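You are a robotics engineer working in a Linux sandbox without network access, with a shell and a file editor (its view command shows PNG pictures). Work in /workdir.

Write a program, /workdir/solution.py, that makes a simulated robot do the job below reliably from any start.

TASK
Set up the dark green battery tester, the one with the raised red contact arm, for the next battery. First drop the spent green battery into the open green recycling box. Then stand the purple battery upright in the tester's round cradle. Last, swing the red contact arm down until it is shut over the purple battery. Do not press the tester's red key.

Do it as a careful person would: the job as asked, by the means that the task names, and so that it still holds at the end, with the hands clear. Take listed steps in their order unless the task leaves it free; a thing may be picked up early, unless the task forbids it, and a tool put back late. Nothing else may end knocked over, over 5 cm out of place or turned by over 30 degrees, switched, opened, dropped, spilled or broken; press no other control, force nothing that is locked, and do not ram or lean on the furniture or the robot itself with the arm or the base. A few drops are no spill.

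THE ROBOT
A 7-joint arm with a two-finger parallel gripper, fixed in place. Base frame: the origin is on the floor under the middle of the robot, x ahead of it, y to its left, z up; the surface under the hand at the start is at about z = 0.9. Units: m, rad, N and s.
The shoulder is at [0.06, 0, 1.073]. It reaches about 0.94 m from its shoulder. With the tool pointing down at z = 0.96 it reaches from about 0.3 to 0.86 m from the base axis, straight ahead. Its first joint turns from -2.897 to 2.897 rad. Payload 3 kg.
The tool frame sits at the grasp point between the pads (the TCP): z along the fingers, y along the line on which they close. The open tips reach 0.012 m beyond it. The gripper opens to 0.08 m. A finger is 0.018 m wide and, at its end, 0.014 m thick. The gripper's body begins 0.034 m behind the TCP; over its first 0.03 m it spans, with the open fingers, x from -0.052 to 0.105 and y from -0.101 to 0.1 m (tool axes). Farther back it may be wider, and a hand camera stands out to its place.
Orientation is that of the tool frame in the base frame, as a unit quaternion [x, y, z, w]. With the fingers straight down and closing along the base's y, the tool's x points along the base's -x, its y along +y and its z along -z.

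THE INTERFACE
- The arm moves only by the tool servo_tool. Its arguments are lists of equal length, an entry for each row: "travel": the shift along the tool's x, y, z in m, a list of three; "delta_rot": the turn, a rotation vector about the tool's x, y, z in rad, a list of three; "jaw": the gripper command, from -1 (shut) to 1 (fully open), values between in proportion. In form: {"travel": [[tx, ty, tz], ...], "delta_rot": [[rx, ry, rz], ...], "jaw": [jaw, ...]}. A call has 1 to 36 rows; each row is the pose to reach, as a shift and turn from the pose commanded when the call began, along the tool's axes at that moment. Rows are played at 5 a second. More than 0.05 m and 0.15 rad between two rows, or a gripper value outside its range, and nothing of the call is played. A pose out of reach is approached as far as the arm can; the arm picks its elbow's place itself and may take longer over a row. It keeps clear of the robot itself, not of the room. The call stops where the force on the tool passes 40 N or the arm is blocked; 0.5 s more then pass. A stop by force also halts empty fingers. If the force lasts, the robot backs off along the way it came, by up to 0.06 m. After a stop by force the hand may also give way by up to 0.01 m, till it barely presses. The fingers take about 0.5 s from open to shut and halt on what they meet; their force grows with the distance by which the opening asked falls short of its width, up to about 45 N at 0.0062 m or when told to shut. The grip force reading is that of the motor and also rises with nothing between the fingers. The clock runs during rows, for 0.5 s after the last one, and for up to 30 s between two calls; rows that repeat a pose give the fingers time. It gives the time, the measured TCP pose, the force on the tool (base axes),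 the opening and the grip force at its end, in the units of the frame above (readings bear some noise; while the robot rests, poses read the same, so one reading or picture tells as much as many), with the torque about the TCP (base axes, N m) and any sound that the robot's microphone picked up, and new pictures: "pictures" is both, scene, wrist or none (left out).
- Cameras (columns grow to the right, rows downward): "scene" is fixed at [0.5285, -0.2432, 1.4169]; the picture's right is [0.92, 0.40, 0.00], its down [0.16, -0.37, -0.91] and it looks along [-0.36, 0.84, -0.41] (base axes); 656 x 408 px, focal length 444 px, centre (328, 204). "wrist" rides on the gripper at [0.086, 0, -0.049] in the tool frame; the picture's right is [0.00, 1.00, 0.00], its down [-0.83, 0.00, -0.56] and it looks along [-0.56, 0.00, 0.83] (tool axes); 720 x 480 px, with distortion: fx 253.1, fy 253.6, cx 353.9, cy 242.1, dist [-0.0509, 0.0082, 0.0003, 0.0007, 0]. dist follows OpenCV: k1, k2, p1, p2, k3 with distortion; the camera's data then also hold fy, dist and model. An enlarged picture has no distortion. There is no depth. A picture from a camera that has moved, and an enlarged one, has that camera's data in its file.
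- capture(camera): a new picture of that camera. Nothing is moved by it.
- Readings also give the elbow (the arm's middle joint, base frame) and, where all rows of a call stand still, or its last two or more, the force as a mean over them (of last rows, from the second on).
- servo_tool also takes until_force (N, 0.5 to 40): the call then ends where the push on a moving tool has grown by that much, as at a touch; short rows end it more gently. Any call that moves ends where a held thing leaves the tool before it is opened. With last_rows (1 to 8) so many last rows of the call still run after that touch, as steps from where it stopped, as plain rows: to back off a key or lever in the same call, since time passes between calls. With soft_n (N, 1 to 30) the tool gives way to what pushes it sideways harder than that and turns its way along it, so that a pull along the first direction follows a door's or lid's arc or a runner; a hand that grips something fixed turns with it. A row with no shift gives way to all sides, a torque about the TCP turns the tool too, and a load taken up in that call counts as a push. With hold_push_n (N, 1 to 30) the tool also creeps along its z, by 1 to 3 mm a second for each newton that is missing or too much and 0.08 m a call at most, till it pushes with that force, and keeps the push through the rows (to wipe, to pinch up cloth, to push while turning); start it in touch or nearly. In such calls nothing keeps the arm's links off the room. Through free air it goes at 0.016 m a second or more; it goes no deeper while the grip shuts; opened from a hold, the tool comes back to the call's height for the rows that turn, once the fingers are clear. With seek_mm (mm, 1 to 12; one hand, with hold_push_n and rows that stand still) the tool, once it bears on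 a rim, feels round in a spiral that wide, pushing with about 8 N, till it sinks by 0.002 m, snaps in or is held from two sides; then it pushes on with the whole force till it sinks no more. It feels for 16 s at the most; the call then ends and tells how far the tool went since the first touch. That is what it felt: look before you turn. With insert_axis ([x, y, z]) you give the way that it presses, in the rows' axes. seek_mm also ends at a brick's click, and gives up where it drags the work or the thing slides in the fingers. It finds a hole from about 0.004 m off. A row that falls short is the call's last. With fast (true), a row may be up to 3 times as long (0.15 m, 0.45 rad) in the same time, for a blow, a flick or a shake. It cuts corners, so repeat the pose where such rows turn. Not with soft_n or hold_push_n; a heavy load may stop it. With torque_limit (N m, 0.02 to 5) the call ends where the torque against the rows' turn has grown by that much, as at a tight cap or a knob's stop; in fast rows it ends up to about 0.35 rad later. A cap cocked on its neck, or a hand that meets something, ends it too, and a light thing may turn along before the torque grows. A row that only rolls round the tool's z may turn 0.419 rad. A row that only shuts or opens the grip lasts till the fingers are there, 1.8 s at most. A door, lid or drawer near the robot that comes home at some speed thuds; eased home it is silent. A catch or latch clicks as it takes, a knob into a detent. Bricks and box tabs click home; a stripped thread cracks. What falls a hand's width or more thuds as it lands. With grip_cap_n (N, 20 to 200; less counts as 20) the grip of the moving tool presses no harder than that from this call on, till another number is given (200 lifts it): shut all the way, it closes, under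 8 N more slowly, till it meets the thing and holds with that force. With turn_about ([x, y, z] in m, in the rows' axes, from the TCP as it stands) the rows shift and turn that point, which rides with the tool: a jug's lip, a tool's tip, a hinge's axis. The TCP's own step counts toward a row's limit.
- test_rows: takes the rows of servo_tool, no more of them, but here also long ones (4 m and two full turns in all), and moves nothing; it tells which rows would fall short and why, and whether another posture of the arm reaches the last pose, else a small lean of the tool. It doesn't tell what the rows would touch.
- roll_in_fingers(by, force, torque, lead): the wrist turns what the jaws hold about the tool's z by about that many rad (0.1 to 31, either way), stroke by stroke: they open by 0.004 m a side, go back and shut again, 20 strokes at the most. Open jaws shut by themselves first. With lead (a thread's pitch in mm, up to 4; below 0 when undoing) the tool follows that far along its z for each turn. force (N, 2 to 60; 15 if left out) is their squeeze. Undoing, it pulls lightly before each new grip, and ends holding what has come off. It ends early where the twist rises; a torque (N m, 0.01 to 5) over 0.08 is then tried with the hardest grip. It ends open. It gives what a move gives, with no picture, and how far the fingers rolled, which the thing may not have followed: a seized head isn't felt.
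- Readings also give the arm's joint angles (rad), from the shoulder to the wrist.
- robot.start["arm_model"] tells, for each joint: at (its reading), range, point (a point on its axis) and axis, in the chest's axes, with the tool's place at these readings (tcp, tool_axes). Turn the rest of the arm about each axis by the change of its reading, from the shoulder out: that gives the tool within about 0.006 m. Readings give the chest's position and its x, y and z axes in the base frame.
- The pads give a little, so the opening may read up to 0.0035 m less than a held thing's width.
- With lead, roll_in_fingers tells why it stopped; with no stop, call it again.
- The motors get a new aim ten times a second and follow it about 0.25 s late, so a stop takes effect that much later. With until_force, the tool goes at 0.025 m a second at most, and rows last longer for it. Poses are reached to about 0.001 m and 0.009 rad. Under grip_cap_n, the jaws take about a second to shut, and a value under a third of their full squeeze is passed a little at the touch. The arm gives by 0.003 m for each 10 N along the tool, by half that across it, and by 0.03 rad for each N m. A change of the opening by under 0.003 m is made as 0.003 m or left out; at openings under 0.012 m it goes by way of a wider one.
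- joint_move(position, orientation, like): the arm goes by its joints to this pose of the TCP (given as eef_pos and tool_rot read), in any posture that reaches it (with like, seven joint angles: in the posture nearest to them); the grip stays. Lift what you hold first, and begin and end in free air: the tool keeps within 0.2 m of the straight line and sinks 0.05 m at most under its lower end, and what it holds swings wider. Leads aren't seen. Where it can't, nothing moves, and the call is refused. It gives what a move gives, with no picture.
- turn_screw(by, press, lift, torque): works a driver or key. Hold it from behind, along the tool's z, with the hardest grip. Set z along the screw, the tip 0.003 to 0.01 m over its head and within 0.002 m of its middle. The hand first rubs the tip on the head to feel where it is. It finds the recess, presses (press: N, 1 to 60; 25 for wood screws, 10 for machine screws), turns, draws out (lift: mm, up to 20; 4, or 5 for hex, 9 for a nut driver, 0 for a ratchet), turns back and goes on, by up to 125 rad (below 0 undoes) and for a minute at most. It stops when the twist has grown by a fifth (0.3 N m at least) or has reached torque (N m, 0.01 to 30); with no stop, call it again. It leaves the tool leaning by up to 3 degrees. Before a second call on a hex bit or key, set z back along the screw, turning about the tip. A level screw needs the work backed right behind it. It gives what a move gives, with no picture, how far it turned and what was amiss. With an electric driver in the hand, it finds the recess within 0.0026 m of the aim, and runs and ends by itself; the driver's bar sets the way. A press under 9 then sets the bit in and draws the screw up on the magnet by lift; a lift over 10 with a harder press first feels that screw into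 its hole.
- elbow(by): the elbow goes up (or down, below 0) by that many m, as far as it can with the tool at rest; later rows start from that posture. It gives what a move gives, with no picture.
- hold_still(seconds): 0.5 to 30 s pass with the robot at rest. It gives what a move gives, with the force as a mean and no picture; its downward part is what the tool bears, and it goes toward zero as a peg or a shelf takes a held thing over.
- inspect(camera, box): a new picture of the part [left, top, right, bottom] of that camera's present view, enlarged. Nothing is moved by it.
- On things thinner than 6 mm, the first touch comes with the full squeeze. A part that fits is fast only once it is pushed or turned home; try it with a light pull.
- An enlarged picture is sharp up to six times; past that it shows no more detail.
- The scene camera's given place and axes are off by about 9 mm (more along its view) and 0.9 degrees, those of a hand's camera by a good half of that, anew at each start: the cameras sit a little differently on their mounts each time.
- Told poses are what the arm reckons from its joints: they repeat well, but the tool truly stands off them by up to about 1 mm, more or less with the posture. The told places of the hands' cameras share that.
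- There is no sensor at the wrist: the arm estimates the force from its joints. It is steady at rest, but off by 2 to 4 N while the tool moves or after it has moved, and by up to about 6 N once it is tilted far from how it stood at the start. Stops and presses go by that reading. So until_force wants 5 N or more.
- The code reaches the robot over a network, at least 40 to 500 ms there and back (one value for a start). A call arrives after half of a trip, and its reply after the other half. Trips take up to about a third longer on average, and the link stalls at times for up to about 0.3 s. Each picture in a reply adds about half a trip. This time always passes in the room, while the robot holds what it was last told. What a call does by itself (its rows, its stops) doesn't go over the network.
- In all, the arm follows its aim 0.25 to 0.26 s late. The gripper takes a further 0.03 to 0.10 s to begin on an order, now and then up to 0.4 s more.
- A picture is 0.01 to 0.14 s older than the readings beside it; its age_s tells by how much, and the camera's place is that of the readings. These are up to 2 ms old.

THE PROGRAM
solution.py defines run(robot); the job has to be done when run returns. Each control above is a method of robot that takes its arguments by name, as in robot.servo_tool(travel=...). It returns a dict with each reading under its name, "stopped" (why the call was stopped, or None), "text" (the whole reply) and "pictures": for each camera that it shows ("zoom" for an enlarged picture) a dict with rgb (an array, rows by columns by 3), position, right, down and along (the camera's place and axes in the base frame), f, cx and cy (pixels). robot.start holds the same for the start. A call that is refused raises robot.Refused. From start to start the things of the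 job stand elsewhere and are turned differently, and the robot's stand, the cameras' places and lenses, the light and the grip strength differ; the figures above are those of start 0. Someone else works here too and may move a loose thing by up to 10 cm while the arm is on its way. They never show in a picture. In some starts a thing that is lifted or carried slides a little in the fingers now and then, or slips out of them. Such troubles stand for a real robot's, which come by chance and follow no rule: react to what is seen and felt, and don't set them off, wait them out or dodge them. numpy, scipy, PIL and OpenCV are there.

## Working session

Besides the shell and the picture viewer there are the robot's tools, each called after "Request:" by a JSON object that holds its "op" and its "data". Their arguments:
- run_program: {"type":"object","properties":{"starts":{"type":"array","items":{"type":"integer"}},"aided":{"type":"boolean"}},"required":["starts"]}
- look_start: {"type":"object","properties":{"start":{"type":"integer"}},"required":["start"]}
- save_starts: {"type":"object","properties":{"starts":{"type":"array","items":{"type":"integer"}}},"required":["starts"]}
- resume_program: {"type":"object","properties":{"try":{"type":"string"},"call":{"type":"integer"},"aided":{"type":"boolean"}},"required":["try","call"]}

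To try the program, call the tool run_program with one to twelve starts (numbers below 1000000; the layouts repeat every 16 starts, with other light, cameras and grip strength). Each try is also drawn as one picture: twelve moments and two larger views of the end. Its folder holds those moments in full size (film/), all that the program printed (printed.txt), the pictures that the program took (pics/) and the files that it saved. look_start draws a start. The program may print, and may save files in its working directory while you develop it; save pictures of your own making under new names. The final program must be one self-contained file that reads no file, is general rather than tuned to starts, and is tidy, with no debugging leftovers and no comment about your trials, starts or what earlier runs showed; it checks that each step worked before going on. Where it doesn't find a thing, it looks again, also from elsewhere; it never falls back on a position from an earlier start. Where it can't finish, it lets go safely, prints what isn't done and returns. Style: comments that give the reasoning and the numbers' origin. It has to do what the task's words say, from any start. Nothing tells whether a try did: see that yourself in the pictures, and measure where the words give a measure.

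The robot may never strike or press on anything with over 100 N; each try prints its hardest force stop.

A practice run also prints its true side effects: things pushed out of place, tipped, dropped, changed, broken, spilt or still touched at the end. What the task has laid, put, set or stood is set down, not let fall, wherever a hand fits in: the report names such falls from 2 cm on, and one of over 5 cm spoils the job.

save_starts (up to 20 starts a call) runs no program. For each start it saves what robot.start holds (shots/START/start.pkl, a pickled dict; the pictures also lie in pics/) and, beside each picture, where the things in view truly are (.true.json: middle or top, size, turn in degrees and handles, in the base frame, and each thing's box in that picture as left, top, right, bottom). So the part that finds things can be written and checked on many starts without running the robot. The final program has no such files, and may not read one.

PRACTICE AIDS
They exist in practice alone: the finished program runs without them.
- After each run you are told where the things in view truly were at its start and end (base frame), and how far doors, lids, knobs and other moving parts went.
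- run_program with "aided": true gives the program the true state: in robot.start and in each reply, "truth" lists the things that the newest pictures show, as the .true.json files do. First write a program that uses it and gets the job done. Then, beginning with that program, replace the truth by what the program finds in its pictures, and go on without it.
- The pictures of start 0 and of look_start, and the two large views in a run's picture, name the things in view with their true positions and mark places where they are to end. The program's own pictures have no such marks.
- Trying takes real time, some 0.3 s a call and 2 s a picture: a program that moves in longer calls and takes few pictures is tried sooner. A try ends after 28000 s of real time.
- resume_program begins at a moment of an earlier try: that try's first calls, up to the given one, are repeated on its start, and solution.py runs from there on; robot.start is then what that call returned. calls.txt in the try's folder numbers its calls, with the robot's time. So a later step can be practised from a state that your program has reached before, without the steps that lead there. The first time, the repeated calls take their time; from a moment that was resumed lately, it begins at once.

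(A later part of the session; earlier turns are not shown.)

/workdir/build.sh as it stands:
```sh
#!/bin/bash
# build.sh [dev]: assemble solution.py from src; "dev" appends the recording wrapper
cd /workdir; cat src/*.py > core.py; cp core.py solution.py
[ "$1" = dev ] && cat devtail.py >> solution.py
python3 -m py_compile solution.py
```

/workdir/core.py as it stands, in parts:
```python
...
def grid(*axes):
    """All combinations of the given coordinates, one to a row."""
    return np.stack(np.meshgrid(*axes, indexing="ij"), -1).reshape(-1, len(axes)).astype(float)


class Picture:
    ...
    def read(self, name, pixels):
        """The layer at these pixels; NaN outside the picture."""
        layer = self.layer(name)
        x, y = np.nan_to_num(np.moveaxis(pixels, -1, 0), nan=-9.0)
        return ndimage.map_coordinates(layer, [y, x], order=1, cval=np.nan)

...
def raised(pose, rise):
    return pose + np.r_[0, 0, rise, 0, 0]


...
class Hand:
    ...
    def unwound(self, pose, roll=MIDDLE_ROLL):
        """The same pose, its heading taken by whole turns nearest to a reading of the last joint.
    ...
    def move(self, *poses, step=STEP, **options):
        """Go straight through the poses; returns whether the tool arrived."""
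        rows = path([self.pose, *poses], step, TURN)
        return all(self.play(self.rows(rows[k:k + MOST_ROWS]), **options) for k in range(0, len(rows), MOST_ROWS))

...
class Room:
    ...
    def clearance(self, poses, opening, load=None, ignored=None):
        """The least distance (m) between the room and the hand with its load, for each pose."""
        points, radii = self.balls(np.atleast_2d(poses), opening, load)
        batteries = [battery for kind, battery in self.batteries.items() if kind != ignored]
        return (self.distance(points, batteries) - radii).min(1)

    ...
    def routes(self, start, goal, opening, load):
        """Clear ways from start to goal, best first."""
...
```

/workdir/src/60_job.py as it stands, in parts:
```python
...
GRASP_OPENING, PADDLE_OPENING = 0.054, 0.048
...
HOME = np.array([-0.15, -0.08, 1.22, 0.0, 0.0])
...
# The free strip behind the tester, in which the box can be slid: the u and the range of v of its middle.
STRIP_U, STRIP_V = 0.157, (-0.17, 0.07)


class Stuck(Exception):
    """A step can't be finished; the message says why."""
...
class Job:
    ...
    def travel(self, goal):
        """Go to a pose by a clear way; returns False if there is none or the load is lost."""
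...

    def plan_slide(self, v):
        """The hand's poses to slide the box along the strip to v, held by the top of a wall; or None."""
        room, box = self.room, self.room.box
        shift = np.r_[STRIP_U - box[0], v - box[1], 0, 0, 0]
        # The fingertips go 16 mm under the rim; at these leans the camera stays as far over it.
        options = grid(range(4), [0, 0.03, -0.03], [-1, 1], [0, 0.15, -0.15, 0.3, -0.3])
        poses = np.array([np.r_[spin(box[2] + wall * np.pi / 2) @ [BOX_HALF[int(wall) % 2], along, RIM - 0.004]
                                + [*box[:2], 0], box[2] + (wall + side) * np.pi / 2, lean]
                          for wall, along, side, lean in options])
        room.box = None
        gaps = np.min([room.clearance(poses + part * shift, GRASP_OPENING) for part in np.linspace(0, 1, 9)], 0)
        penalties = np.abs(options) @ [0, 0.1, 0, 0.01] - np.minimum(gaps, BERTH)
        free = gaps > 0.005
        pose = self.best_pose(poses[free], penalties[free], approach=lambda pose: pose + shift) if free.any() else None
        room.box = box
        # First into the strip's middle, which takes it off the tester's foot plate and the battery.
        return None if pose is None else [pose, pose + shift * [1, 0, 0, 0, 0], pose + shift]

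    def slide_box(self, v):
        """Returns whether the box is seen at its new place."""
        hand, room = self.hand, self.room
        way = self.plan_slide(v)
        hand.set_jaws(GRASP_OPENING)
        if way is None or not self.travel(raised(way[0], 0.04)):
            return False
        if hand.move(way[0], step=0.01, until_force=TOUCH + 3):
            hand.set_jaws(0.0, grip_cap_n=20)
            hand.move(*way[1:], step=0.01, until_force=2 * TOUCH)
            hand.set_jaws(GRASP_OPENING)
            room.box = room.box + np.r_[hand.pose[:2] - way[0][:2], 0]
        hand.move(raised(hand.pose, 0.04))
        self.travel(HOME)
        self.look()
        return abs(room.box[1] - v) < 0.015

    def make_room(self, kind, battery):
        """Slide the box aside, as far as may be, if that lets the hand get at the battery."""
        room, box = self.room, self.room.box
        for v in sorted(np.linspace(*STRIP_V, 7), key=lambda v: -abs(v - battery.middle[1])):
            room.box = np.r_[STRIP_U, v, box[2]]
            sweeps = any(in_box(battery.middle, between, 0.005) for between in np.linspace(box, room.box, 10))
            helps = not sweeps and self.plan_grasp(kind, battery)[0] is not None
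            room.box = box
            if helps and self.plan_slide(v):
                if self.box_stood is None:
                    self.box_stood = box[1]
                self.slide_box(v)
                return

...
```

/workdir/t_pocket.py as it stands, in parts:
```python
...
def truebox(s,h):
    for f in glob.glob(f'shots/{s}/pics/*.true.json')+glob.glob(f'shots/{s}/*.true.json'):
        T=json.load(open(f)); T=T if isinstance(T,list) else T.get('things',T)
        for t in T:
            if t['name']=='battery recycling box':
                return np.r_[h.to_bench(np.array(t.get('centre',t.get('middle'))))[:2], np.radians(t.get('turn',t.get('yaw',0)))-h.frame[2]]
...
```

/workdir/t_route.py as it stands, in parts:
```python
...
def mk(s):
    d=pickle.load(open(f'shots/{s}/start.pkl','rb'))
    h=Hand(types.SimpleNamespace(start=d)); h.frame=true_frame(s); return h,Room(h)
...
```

Request:
{"op": "resume_program", "data": {"try": "031_start3033", "call": 35, "aided": true}}

```text
start 3033: the program ran to its end; ended at 167 s after 71 calls; force stops 0; side effects: none; picture: runs/054_start3033/film.png
truly, at the start (base frame, m): battery middle [0.303, 0.501, 0.965], turned -135.0 degrees; battery recycling box middle [0.501, 0.511, 0.965], turned -146.0 degrees; battery middle [0.361, 0.026, 0.93], turned -26.0 degrees; battery cradle top [0.303, 0.501, 0.935], turned -45.0 degrees; battery tester contact arm middle [0.342, 0.54, 1.052], turned to 105.0 degrees (shut 0.0, open 105.0); battery test key middle [0.339, 0.424, 0.942], slid to -0.0 (shut 0.0, open 0.003); light bulb middle [0.416, 0.246, 0.956], turned -135.0 degrees; soap press lever middle [0.078, 0.615, 1.217], turned to -0.0 degrees (shut 0.0, open 55.0); soap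 bar middle [0.093, 0.371, 0.913], turned -45.0 degrees; light bulb middle [0.472, 0.19, 0.956], turned -135.0 degrees; soap press ram middle [0.105, 0.642, 1.051], slid to 0.0 (shut 0.0, open 0.037); soap bar middle [0.015, 0.449, 0.913], turned -45.0 degrees; soap press punch middle [0.105, 0.642, 1.001], slid to -0.0 (shut 0.0, open 0.01); light bulb middle [0.529, 0.133, 0.956], turned -135.0 degrees
truly, at the end (base frame, m): battery middle [0.585, 0.458, 0.916], turned -141.0 degrees; battery recycling box middle [0.51, 0.508, 0.965], turned -141.0 degrees; battery middle [0.361, 0.026, 0.93], turned -26.0 degrees; battery cradle top [0.303, 0.501, 0.935], turned -45.0 degrees; battery tester contact arm middle [0.342, 0.54, 1.052], turned to 105.0 degrees (shut 0.0, open 105.0); battery test key middle [0.339, 0.424, 0.942], slid to -0.0 (shut 0.0, open 0.003); light bulb middle [0.416, 0.246, 0.956], turned -135.0 degrees; soap press lever middle [0.078, 0.615, 1.217], turned to -0.0 degrees (shut 0.0, open 55.0); soap bar middle [0.093, 0.371, 0.913], turned -45.0 degrees; light bulb middle [0.472, 0.19, 0.956], turned -135.0 degrees; soap press ram middle [0.105, 0.642, 1.051], slid to 0.0 (shut 0.0, open 0.037); soap press punch middle [0.105, 0.642, 1.001], slid to -0.0 (shut 0.0, open 0.01); soap bar middle [0.015, 0.449, 0.913], turned -45.0 degrees; light bulb middle [0.529, 0.133, 0.956], turned -135.0 degrees; bulb test key middle [0.585, 0.239, 0.957], slid to -0.0 (shut 0.0, open 0.003)
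truly, parts that move: battery tester contact arm turns from 0 (shut) to 105 (open) degrees: 105 at the start, 105 to 105 on the way, 105 at the end; battery test key slides from 0 (shut) to 3 (open) mm: -0 at the start, -0 to -0 on the way, -0 at the end; soap press lever turns from 0 (shut) to 55 (open) degrees: -0 at the start, -0 to -0 on the way, -0 at the end; soap press ram slides from 0 (shut) to 37 (open) mm: 0 at the start, 0 to 0 on the way, 0 at the end; soap press punch slides from 0 (shut) to 10 (open) mm: -0 at the start, -0 to -0 on the way, -0 at the end; bulb test key slides from 0 (shut) to 3 (open) mm: -0 at the start, -0 to -0 on the way, -0 at the end
Stopped: the green battery can't be taken from where it is.
Not done: drop the green battery into the box; stand the purple battery in the cradle; shut the contact arm.
```

Request:
{"op": "resume_program", "data": {"try": "031_start3030", "call": 35, "aided": true}}

```text
start 3030: the program ran to its end; ended at 241 s after 133 calls; force stops 0; side effects: cell box was pushed out of place; picture: runs/055_start3030/film.png
truly, at the start (base frame, m): battery middle [0.267, 0.536, 0.965], turned -135.0 degrees; battery recycling box middle [0.44, 0.57, 0.965], turned -129.0 degrees; battery middle [0.311, 0.303, 0.93], turned -145.0 degrees; battery cradle top [0.267, 0.536, 0.935], turned -45.0 degrees; battery tester contact arm middle [0.307, 0.576, 1.052], turned to 105.0 degrees (shut 0.0, open 105.0); soap press lever middle [0.042, 0.65, 1.217], turned to -0.0 degrees (shut 0.0, open 55.0); soap press ram middle [0.069, 0.677, 1.051], slid to 0.0 (shut 0.0, open 0.037); soap press punch middle [0.069, 0.677, 1.001], slid to -0.0 (shut 0.0, open 0.01); soap bar middle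 [-0.012, 0.476, 0.913], turned -45.0 degrees; soap bar middle [-0.09, 0.554, 0.913], turned -45.0 degrees; duster middle [0.207, 0.867, 1.309], its own corners [[0.125, 0.938, 1.238], [0.271, 0.789, 1.242], [0.284, 0.801, 1.24], [0.139, 0.95, 1.242]], 13% lying open; battery test key middle [0.304, 0.46, 0.942], slid to -0.0 (shut 0.0, open 0.003)
truly, at the end (base frame, m): battery recycling box middle [0.379, 0.631, 0.965], turned -131.0 degrees; battery middle [0.266, 0.537, 0.965], turned -71.0 degrees; battery cradle top [0.267, 0.536, 0.935], turned -45.0 degrees; battery tester contact arm middle [0.262, 0.531, 1.005], turned to 1.4 degrees (shut 0.0, open 105.0); battery test key middle [0.304, 0.46, 0.942], slid to -0.0 (shut 0.0, open 0.003); light bulb middle [0.38, 0.281, 0.956], turned -135.0 degrees; soap press lever middle [0.042, 0.65, 1.217], turned to -0.0 degrees (shut 0.0, open 55.0); light bulb middle [0.437, 0.225, 0.956], turned -135.0 degrees; soap press ram middle [0.069, 0.677, 1.051], slid to 0.0 (shut 0.0, open 0.037); soap bar middle [-0.012, 0.476, 0.913], turned -45.0 degrees; soap press punch middle [0.069, 0.677, 1.001], slid to -0.0 (shut 0.0, open 0.01); light bulb middle [0.494, 0.168, 0.956], turned -135.0 degrees; bulb test key middle [0.55, 0.274, 0.957], slid to -0.0 (shut 0.0, open 0.003)
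truly, parts that move: battery tester contact arm turns from 0 (shut) to 105 (open) degrees: 105 at the start, 1.3 to 105 on the way, 1.4 at the end; soap press lever turns from 0 (shut) to 55 (open) degrees: -0 at the start, -0 to -0 on the way, -0 at the end; soap press ram slides from 0 (shut) to 37 (open) mm: 0 at the start, 0 to 0 on the way, 0 at the end; soap press punch slides from 0 (shut) to 10 (open) mm: -0 at the start, -0 to -0 on the way, -0 at the end; battery test key slides from 0 (shut) to 3 (open) mm: -0 at the start, -0 to -0 on the way, -0 at the end; bulb test key slides from 0 (shut) to 3 (open) mm: -0 at the start, -0 to -0 on the way, -0 at the end
Stopped: the box could not be slid back.
Not done: tidy up.
```

```bash
cd /workdir && for r in 054_start3033 055_start3030; do echo == $r; grep -E '>(pick|slide_box|tidy)|=(slide_box|pick|seat |drop_into)|STOP' runs/$r/log.txt | sed 's/^ *//' | cut -c1-130 | uniq | head -30; done
```

```text
== 054_start3033
>pick green B([0.0878 -0.1338 0.9165] ax [-0.21 -0.978 0])
>slide_box 0.03
#30 servo r19 t 74.5 [0.1475 -0.1865 1.03 2.958 -0.3052] F [0.2 -1.6 1.2] w 0.0053 g 21.8 q [1 0.3 -0.2 1.9 -0 0.7 -2.9] STOP stop
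=slide_box False (2.6s)
=pick False (3.8s)
>pick green B([0.0822 -0.1215 0.9165] ax [-0.161 -0.987 0])
>slide_box 0.07
=slide_box True (2.7s)
=pick False (3.6s)
>pick green B([0.1942 -0.033 0.9165] ax [-0.999 -0.037 0])
=pick False (1.4s)
>pick green B([0.1962 -0.0327 0.9165] ax [-0.945 -0.326 0])
=pick False (1.5s)
>pick green B([0.194 -0.0318 0.9165] ax [-0.987 -0.161 0])
=pick False (1.4s)
>pick green B([0.1946 -0.0305 0.9165] ax [-0.963 -0.268 0])
>tidy_up
>slide_box -0.1407
=slide_box True (4.6s)
== 055_start3030
>pick green B([0.0837 -0.2223 0.9165] ax [0.03 1 0])
>slide_box -0.01
=slide_box True (5.2s)
=pick False (6.9s)
>pick green B([0.0786 -0.2147 0.9165] ax [-0.092 0.996 0])
=pick True (12.5s)
=drop_into_box True (3.5s)
>pick purple B([-0.1319 -0.1972 0.93] ax [0 0 1])
=pick True (6.6s)
#105 servo r9 t 207.3 [-0.0004 0.0002 0.9744 0.0001 0.3988] F [-1.3 1.3 1.5] w 0.0329 g 33 q [1.3 0.1 -0.1 2.3 -0.4 0.4 0.8] STOP 
=seat True (3.0s)
>tidy_up
>slide_box -0.0974
=slide_box False (0.3s)
>slide_box -0.0974
=slide_box False (0.3s)
>slide_box -0.0974
=slide_box False (0.3s)
```

```bash
cd /workdir && grep -A22 ">tidy_up" runs/055_start3030/log.txt | cut -c1-170; grep -E "=plan_slide" runs/055_start3030/log.txt | cut -c1-200; grep -B1 -A0 "=spot_box" runs/055_start3030/log.txt | grep -oE "box\[[^]]*\]|=spot_box \(\[[^)]*" | paste - - | cut -c1-100 | head -24
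```

```text
>tidy_up
  >let_go
  >travel [-0.15 -0.08 1.22 0 0]
    #124 servo r5 t 235.7 [-0.1498 -0.079 1.22 0.001 -0.0022] F [0.3 -3.1 -0.1] w 0.0479 g 0 q [1.2 -0.5 -0.1 2.2 -0 1.4 0.4]  
  =travel True (0.7s)
  #125 PIC 25 wrist ery[0.1684 -0.0239 0.921] t90; box[0.1464 -0.0119 0.965] t0; ery[0 0.0014 0.965] t0; cr[0 0]; arm 1.4
  =spot_box ([0.149 -0.0127 0.045], 0.6459) (0.1s)
  >slide_box -0.0974
    >plan_slide -0.0974
    =plan_slide ([0.1515 -0.0676 1.026 0.045 0], [0.1595 -0.0676 1.026 0.045 0], [0.1595 -0.1524 1.026 0.045 0]) (0.3s)
    #127 servo r1 t 237.9 [-0.1497 -0.0788 1.22 -0.0008 -0.0029] F [0.2 -3 0.3] w 0.0539 g 0 q [1.2 -0.5 -0.1 2.2 -0 1.5 0.4]  
    >travel [0.1515 -0.0676 1.066 0.045 0]
    =travel False (0.0s)
  =slide_box False (0.3s)
  >slide_box -0.0974
    >plan_slide -0.0974
    =plan_slide ([0.1515 -0.0676 1.026 0.045 0], [0.1595 -0.0676 1.026 0.045 0], [0.1595 -0.1524 1.026 0.045 0]) (0.3s)
    #129 servo r1 t 239.5 [-0.1497 -0.0788 1.22 0.001 -0.0029] F [0.4 -2.9 0.2] w 0.0539 g 0.2 q [1.2 -0.5 -0.1 2.2 -0 1.5 0.4]  
    >travel [0.1515 -0.0676 1.066 0.045 0]
    =travel False (0.0s)
  =slide_box False (0.3s)
  >slide_box -0.0974
    >plan_slide -0.0974
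        =plan_slide ([0.1642 -0.1523 1.026 0.0743 0.15], [0.1611 -0.1523 1.026 0.0743 0.15], [0.1611 -0.0648 1.026 0.0743 0.15]) (0.4s)
          =plan_slide ([0.1642 -0.1523 1.026 0.0743 0.15], [0.1611 -0.1523 1.026 0.0743 0.15], [0.1611 -0.0648 1.026 0.0743 0.15]) (0.4s)
    =plan_slide ([0.1515 -0.0676 1.026 0.045 0], [0.1595 -0.0676 1.026 0.045 0], [0.1595 -0.1524 1.026 0.045 0]) (0.3s)
    =plan_slide ([0.1515 -0.0676 1.026 0.045 0], [0.1595 -0.0676 1.026 0.045 0], [0.1595 -0.1524 1.026 0.045 0]) (0.3s)
    =plan_slide ([0.1515 -0.0676 1.026 0.045 0], [0.1595 -0.0676 1.026 0.045 0], [0.1595 -0.1524 1.026 0.045 0]) (0.3s)
box[0.1532 -0.0834 0.965]	=spot_box ([0.1469 -0.0876 0.12], 0.8518
box[0.1511 -0.0924 0.965]	=spot_box ([0.158 -0.0973 0.1043], 0.7861
box[0.1465 -0.1001 0.965]	=spot_box ([0.1488 -0.0981 0.1493], 0.7062
box[0.1475 -0.0987 0.965]	=spot_box ([0.1601 -0.0974 0.0743], 0.779
box[0.1464 -0.0119 0.965]	=spot_box ([0.1494 -0.0131 0.0225], 0.7105
box[0.1464 -0.0119 0.965]	=spot_box ([0.149 -0.0128 0.0368], 0.7195
box[0.1464 -0.0119 0.965]	=spot_box ([0.1492 -0.0151 0.0675], 0.8504
box[0.1464 -0.0119 0.965]	=spot_box ([0.1415 -0.0106 0.135], 0.9274
box[0.1464 -0.0119 0.965]	=spot_box ([0.1534 -0.0048 0.2421], 0.6868
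box[0.1464 -0.0119 0.965]	=spot_box ([0.149 -0.0127 0.045], 0.6459
```

```bash
cd /workdir && python3 - <<'E'
p='src/60_job.py'; s=open(p).read()
s=s.replace('''        gaps = np.min([room.clearance(poses + part * shift, GRASP_OPENING) for part in np.linspace(0, 1, 9)], 0)
''','''        gaps = np.min([room.clearance(raised(poses + part * shift, rise), GRASP_OPENING)
                       for part, rise in grid(np.linspace(0, 1, 9), [0, OVER_RIM])], 0)
''')
s=s.replace("self.travel(raised(way[0], 0.04))","self.travel(raised(way[0], OVER_RIM))")
s=s.replace('''        hand.move(raised(hand.pose, 0.04))
        self.travel(HOME)''','''        hand.move(raised(hand.pose, OVER_RIM))
        self.travel(HOME)''')
s=s.replace('''STRIP_U, STRIP_V = 0.157, (-0.17, 0.07)
''','''STRIP_U, STRIP_V = 0.157, (-0.17, 0.07)
# Raised by this much from a hold on the box's wall, the fingertips are 2 cm over its rim.
OVER_RIM = 0.036
''')
open(p,'w').write(s)
E
./build.sh dev
cat > t_room3.py <<'E'
from t_pocket import *
for s in (0,5,6,7,9,10,14):
    h,r=mk(s); box=truebox(s,h)
    j=Job(h.robot); j.hand=h; j.room=r; h.reaches=lambda *p:True
    out=[]
    for v in np.linspace(-.17,.07,7):
        r.box=box; a=j.plan_slide(v); ra=a and len(r.routes(HOME,h.unwound(raised(a[0],OVER_RIM)),.054,None))>0
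        r.box=np.r_[.152,v,box[2]]; b=j.plan_slide(box[1]); rb=b and len(r.routes(HOME,h.unwound(raised(b[0],OVER_RIM)),.054,None))>0
        out.append('%.2f:%s/%s'%(v,ra,rb))
    print(s,np.round(box,2),' '.join(out).replace('True','Y').replace('None','-').replace('False','X'))
E
export OMP_NUM_THREADS=1; python3 t_room3.py
```

```text
0 [ 0.14  0.   -1.61] -0.17:Y/Y -0.13:Y/Y -0.09:Y/Y -0.05:Y/Y -0.01:Y/Y 0.03:Y/Y 0.07:Y/Y
5 [ 0.15 -0.11  1.22] -0.17:Y/Y -0.13:Y/Y -0.09:Y/Y -0.05:Y/Y -0.01:Y/Y 0.03:-/- 0.07:-/-
6 [ 0.15 -0.1  -3.04] -0.17:Y/Y -0.13:Y/Y -0.09:Y/Y -0.05:Y/Y -0.01:Y/Y 0.03:Y/- 0.07:-/-
7 [ 0.14 -0.17  1.05] -0.17:Y/Y -0.13:Y/Y -0.09:Y/Y -0.05:Y/Y -0.01:Y/Y 0.03:Y/Y 0.07:-/-
9 [ 0.15 -0.13 -3.33] -0.17:Y/Y -0.13:Y/Y -0.09:Y/Y -0.05:Y/Y -0.01:Y/Y 0.03:Y/- 0.07:-/-
10 [ 0.15  0.   -1.61] -0.17:Y/Y -0.13:Y/Y -0.09:Y/Y -0.05:Y/Y -0.01:Y/Y 0.03:Y/Y 0.07:Y/Y
14 [ 0.14 -0.08 -1.76] -0.17:Y/Y -0.13:Y/Y -0.09:Y/Y -0.05:Y/Y -0.01:Y/Y 0.03:Y/- 0.07:-/-
```

```bash
cd /workdir && python3 - <<'E'
p='src/60_job.py'; s=open(p).read()
s=s.replace("def plan_slide(self, v):","def plan_slide(self, v, least_gap=0.002):")
s=s.replace("        free = gaps > 0.005\n","        free = gaps > least_gap\n")
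s=s.replace('''            if helps and self.plan_slide(v):
''','''            # The box is seen to about 1 cm; with that to spare there is also a way back.
            if helps and self.plan_slide(v, least_gap=0.012):
''')
open(p,'w').write(s)
E
./build.sh dev; sed -i 's/a=j.plan_slide(v);/a=j.plan_slide(v,.012);/; s/r.box=np.r_\[.152,v,box\[2\]\]/r.box=np.r_[.147,v+.005,box[2]+.06]/' t_room3.py; export OMP_NUM_THREADS=1; python3 t_room3.py
```

```text
0 [ 0.14  0.   -1.61] -0.17:Y/Y -0.13:Y/Y -0.09:Y/Y -0.05:Y/Y -0.01:Y/Y 0.03:Y/Y 0.07:-/-
5 [ 0.15 -0.11  1.22] -0.17:Y/Y -0.13:Y/Y -0.09:Y/Y -0.05:Y/Y -0.01:-/Y 0.03:-/- 0.07:-/-
6 [ 0.15 -0.1  -3.04] -0.17:Y/Y -0.13:Y/Y -0.09:Y/Y -0.05:Y/Y -0.01:Y/Y 0.03:-/- 0.07:-/Y
7 [ 0.14 -0.17  1.05] -0.17:Y/Y -0.13:Y/Y -0.09:Y/Y -0.05:Y/Y -0.01:-/Y 0.03:-/Y 0.07:-/-
9 [ 0.15 -0.13 -3.33] -0.17:Y/Y -0.13:Y/Y -0.09:Y/Y -0.05:Y/Y -0.01:-/Y 0.03:-/- 0.07:-/Y
10 [ 0.15  0.   -1.61] -0.17:Y/Y -0.13:Y/Y -0.09:Y/Y -0.05:Y/Y -0.01:Y/Y 0.03:Y/Y 0.07:-/-
14 [ 0.14 -0.08 -1.76] -0.17:Y/Y -0.13:Y/Y -0.09:Y/Y -0.05:Y/Y -0.01:Y/Y 0.03:-/- 0.07:-/-
```

Request:
{"op": "resume_program", "data": {"try": "031_start3030", "call": 35, "aided": true}}

```text
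start 3030: the program ran to its end; ended at 219 s after 114 calls; force stops 0; side effects: none; picture: runs/056_start3030/film.png
truly, at the start (base frame, m): battery middle [0.267, 0.536, 0.965], turned -135.0 degrees; battery recycling box middle [0.44, 0.57, 0.965], turned -129.0 degrees; battery middle [0.311, 0.303, 0.93], turned -145.0 degrees; battery cradle top [0.267, 0.536, 0.935], turned -45.0 degrees; battery tester contact arm middle [0.307, 0.576, 1.052], turned to 105.0 degrees (shut 0.0, open 105.0); soap press lever middle [0.042, 0.65, 1.217], turned to -0.0 degrees (shut 0.0, open 55.0); soap press ram middle [0.069, 0.677, 1.051], slid to 0.0 (shut 0.0, open 0.037); soap press punch middle [0.069, 0.677, 1.001], slid to -0.0 (shut 0.0, open 0.01); soap bar middle [-0.012, 0.476, 0.913], turned -45.0 degrees; soap bar middle [-0.09, 0.554, 0.913], turned -45.0 degrees; duster middle [0.207, 0.867, 1.309], its own corners [[0.125, 0.938, 1.238], [0.271, 0.789, 1.242], [0.284, 0.801, 1.24], [0.139, 0.95, 1.242]], 13% lying open; battery test key middle [0.304, 0.46, 0.942], slid to -0.0 (shut 0.0, open 0.003)
truly, at the end (base frame, m): battery recycling box middle [0.441, 0.574, 0.965], turned -128.0 degrees; battery middle [0.266, 0.536, 0.965], turned -71.0 degrees; battery cradle top [0.267, 0.536, 0.935], turned -45.0 degrees; battery tester contact arm middle [0.262, 0.531, 1.005], turned to 1.4 degrees (shut 0.0, open 105.0); battery test key middle [0.304, 0.46, 0.942], slid to -0.0 (shut 0.0, open 0.003); light bulb middle [0.38, 0.281, 0.956], turned -135.0 degrees; soap press lever middle [0.042, 0.65, 1.217], turned to -0.0 degrees (shut 0.0, open 55.0); light bulb middle [0.437, 0.225, 0.956], turned -135.0 degrees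; soap press ram middle [0.069, 0.677, 1.051], slid to 0.0 (shut 0.0, open 0.037); soap bar middle [-0.012, 0.476, 0.913], turned -45.0 degrees; soap press punch middle [0.069, 0.677, 1.001], slid to -0.0 (shut 0.0, open 0.01); light bulb middle [0.494, 0.168, 0.956], turned -135.0 degrees; bulb test key middle [0.55, 0.274, 0.957], slid to -0.0 (shut 0.0, open 0.003)
truly, parts that move: battery tester contact arm turns from 0 (shut) to 105 (open) degrees: 105 at the start, 1.4 to 105 on the way, 1.4 at the end; soap press lever turns from 0 (shut) to 55 (open) degrees: -0 at the start, -0 to -0 on the way, -0 at the end; soap press ram slides from 0 (shut) to 37 (open) mm: 0 at the start, 0 to 0 on the way, 0 at the end; soap press punch slides from 0 (shut) to 10 (open) mm: -0 at the start, -0 to -0 on the way, -0 at the end; battery test key slides from 0 (shut) to 3 (open) mm: -0 at the start, -0 to -0 on the way, -0 at the end; bulb test key slides from 0 (shut) to 3 (open) mm: -0 at the start, -0 to -0 on the way, -0 at the end
Done.
```

Request:
{"op": "resume_program", "data": {"try": "031_start3032", "call": 35, "aided": true}}

```text
start 3032: the program ran to its end; ended at 139 s after 59 calls; force stops 0; side effects: none; picture: runs/057_start3032/film.png
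truly, at the start (base frame, m): battery middle [0.267, 0.536, 0.965], turned -135.0 degrees; battery recycling box middle [0.355, 0.658, 0.965], turned 142.0 degrees; battery middle [0.271, 0.278, 0.93], turned -39.0 degrees; battery cradle top [0.267, 0.536, 0.935], turned -45.0 degrees; battery tester contact arm middle [0.307, 0.576, 1.052], turned to 105.0 degrees (shut 0.0, open 105.0); soap press lever middle [0.042, 0.65, 1.217], turned to -0.0 degrees (shut 0.0, open 55.0); battery test key middle [0.304, 0.46, 0.942], slid to -0.0 (shut 0.0, open 0.003); light bulb middle [0.38, 0.281, 0.956], turned -135.0 degrees; soap press ram middle [0.069, 0.677, 1.051], slid to 0.0 (shut 0.0, open 0.037)
truly, at the end (base frame, m): battery middle [0.258, 0.682, 0.917], turned -142.0 degrees; battery recycling box middle [0.36, 0.673, 0.965], turned 131.0 degrees; battery middle [0.271, 0.278, 0.93], turned -39.0 degrees; battery cradle top [0.267, 0.536, 0.935], turned -45.0 degrees; battery tester contact arm middle [0.307, 0.576, 1.052], turned to 105.0 degrees (shut 0.0, open 105.0); battery test key middle [0.304, 0.46, 0.942], slid to -0.0 (shut 0.0, open 0.003); light bulb middle [0.38, 0.281, 0.956], turned -135.0 degrees; soap press lever middle [0.042, 0.65, 1.217], turned to -0.0 degrees (shut 0.0, open 55.0); light bulb middle [0.437, 0.225, 0.956], turned -135.0 degrees; soap press ram middle [0.069, 0.677, 1.051], slid to 0.0 (shut 0.0, open 0.037); soap press punch middle [0.069, 0.677, 1.001], slid to -0.0 (shut 0.0, open 0.01); light bulb middle [0.494, 0.168, 0.956], turned -135.0 degrees; bulb test key middle [0.55, 0.274, 0.957], slid to -0.0 (shut 0.0, open 0.003); soap bar middle [-0.062, 0.525, 0.913], turned -45.0 degrees
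truly, parts that move: battery tester contact arm turns from 0 (shut) to 105 (open) degrees: 105 at the start, 105 to 105 on the way, 105 at the end; soap press lever turns from 0 (shut) to 55 (open) degrees: -0 at the start, -0 to -0 on the way, -0 at the end; battery test key slides from 0 (shut) to 3 (open) mm: -0 at the start, -0 to -0 on the way, -0 at the end; soap press ram slides from 0 (shut) to 37 (open) mm: 0 at the start, 0 to 0 on the way, 0 at the end; soap press punch slides from 0 (shut) to 10 (open) mm: -0 at the start, -0 to -0 on the way, -0 at the end; bulb test key slides from 0 (shut) to 3 (open) mm: -0 at the start, -0 to -0 on the way, -0 at the end
Stopped: the green battery can't be taken from where it is.
Not done: drop the green battery into the box; stand the purple battery in the cradle; shut the contact arm.
```

```bash
cd /workdir && grep -E '>(pick|slide_box|tidy)|=(slide_box|plan_slide|plan_grasp|pick|seat |drop_into|travel False)|STOP|test ' runs/057_start3032/log.txt | sed 's/^ *//' | cut -c1-150 | uniq | head -50; grep -oE "PIC [0-9]+ wrist ery\[[^]]*\] t[0-9]*; box\[[^]]*\]" runs/057_start3032/log.txt | tail -5
```

```text
>pick green B([0.0971 0.1097 0.9165] ax [0.149 0.989 0])
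=plan_grasp (None, None) (0.7s)
=plan_grasp ([0.0995 0.1256 0.9195 1.421 0], 0.054) (0.1s)
=plan_grasp ([0.0995 0.1256 0.9195 -1.721 0], 0.054) (0.1s)
=plan_grasp (None, None) (0.7s)
=plan_grasp (None, None) (0.6s)
=pick False (5.9s)
>pick green B([0.0977 0.11 0.9165] ax [0.149 0.989 0])
=plan_grasp (None, None) (0.6s)
=plan_grasp ([0.1001 0.1258 0.9195 -1.721 0], 0.054) (0.1s)
=plan_grasp (None, None) (0.6s)
=plan_grasp (None, None) (0.5s)
=pick False (5.5s)
>pick green B([0.0991 0.1108 0.9165] ax [0.141 0.99 0])
=plan_grasp (None, None) (0.6s)
=plan_grasp ([0.1014 0.1266 0.9195 1.429 0], 0.054) (0.1s)
=plan_grasp ([0.0991 0.1108 0.9195 1.129 0], 0.054) (0.1s)
=plan_grasp ([0.1014 0.1266 0.9195 -1.713 0], 0.054) (0.1s)
=plan_grasp (None, None) (0.7s)
=plan_grasp (None, None) (0.5s)
=pick False (5.6s)
>pick green B([0.0981 0.1104 0.9165] ax [0.149 0.989 0])
=plan_grasp (None, None) (0.6s)
=plan_grasp ([0.1005 0.1263 0.9195 1.421 0], 0.054) (0.1s)
=plan_grasp ([0.1005 0.1263 0.9195 1.721 0], 0.054) (0.1s)
=plan_grasp ([0.1005 0.1263 0.9195 -1.721 0], 0.054) (0.1s)
=plan_grasp (None, None) (0.6s)
=plan_grasp (None, None) (0.5s)
=pick False (5.6s)
>pick green B([0.0963 0.1101 0.9165] ax [0.12 0.993 0])
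=plan_grasp (None, None) (0.7s)
=plan_grasp ([0.0982 0.126 0.9195 1.451 0], 0.054) (0.1s)
=plan_grasp ([0.0963 0.1101 0.9195 4.292 0], 0.054) (0.1s)
=plan_grasp ([0.0982 0.126 0.9195 -1.691 0], 0.054) (0.1s)
=plan_grasp (None, None) (0.6s)
=plan_grasp (None, None) (0.5s)
=pick False (5.5s)
>pick green B([0.0972 0.1099 0.9165] ax [0.149 0.989 0])
=plan_grasp (None, None) (0.6s)
=plan_grasp ([0.0972 0.1099 0.9195 1.121 0], 0.054) (0.1s)
=plan_grasp ([0.0995 0.1257 0.9195 -1.721 0], 0.054) (0.1s)
=plan_grasp (None, None) (0.6s)
=plan_grasp (None, None) (0.5s)
>tidy_up
PIC 7 wrist ery[0.0956 0.1107 0.917] t90; box[0.1621 0.0329 0.965]
PIC 8 wrist ery[0.0956 0.1107 0.917] t90; box[0.1621 0.0329 0.965]
PIC 9 wrist ery[0.0956 0.1107 0.917] t90; box[0.1621 0.0329 0.965]
PIC 10 wrist ery[0.0956 0.1107 0.917] t90; box[0.1621 0.0329 0.965]
PIC 11 wrist ery[0.0956 0.1107 0.917] t90; box[0.1621 0.0329 0.965]
```

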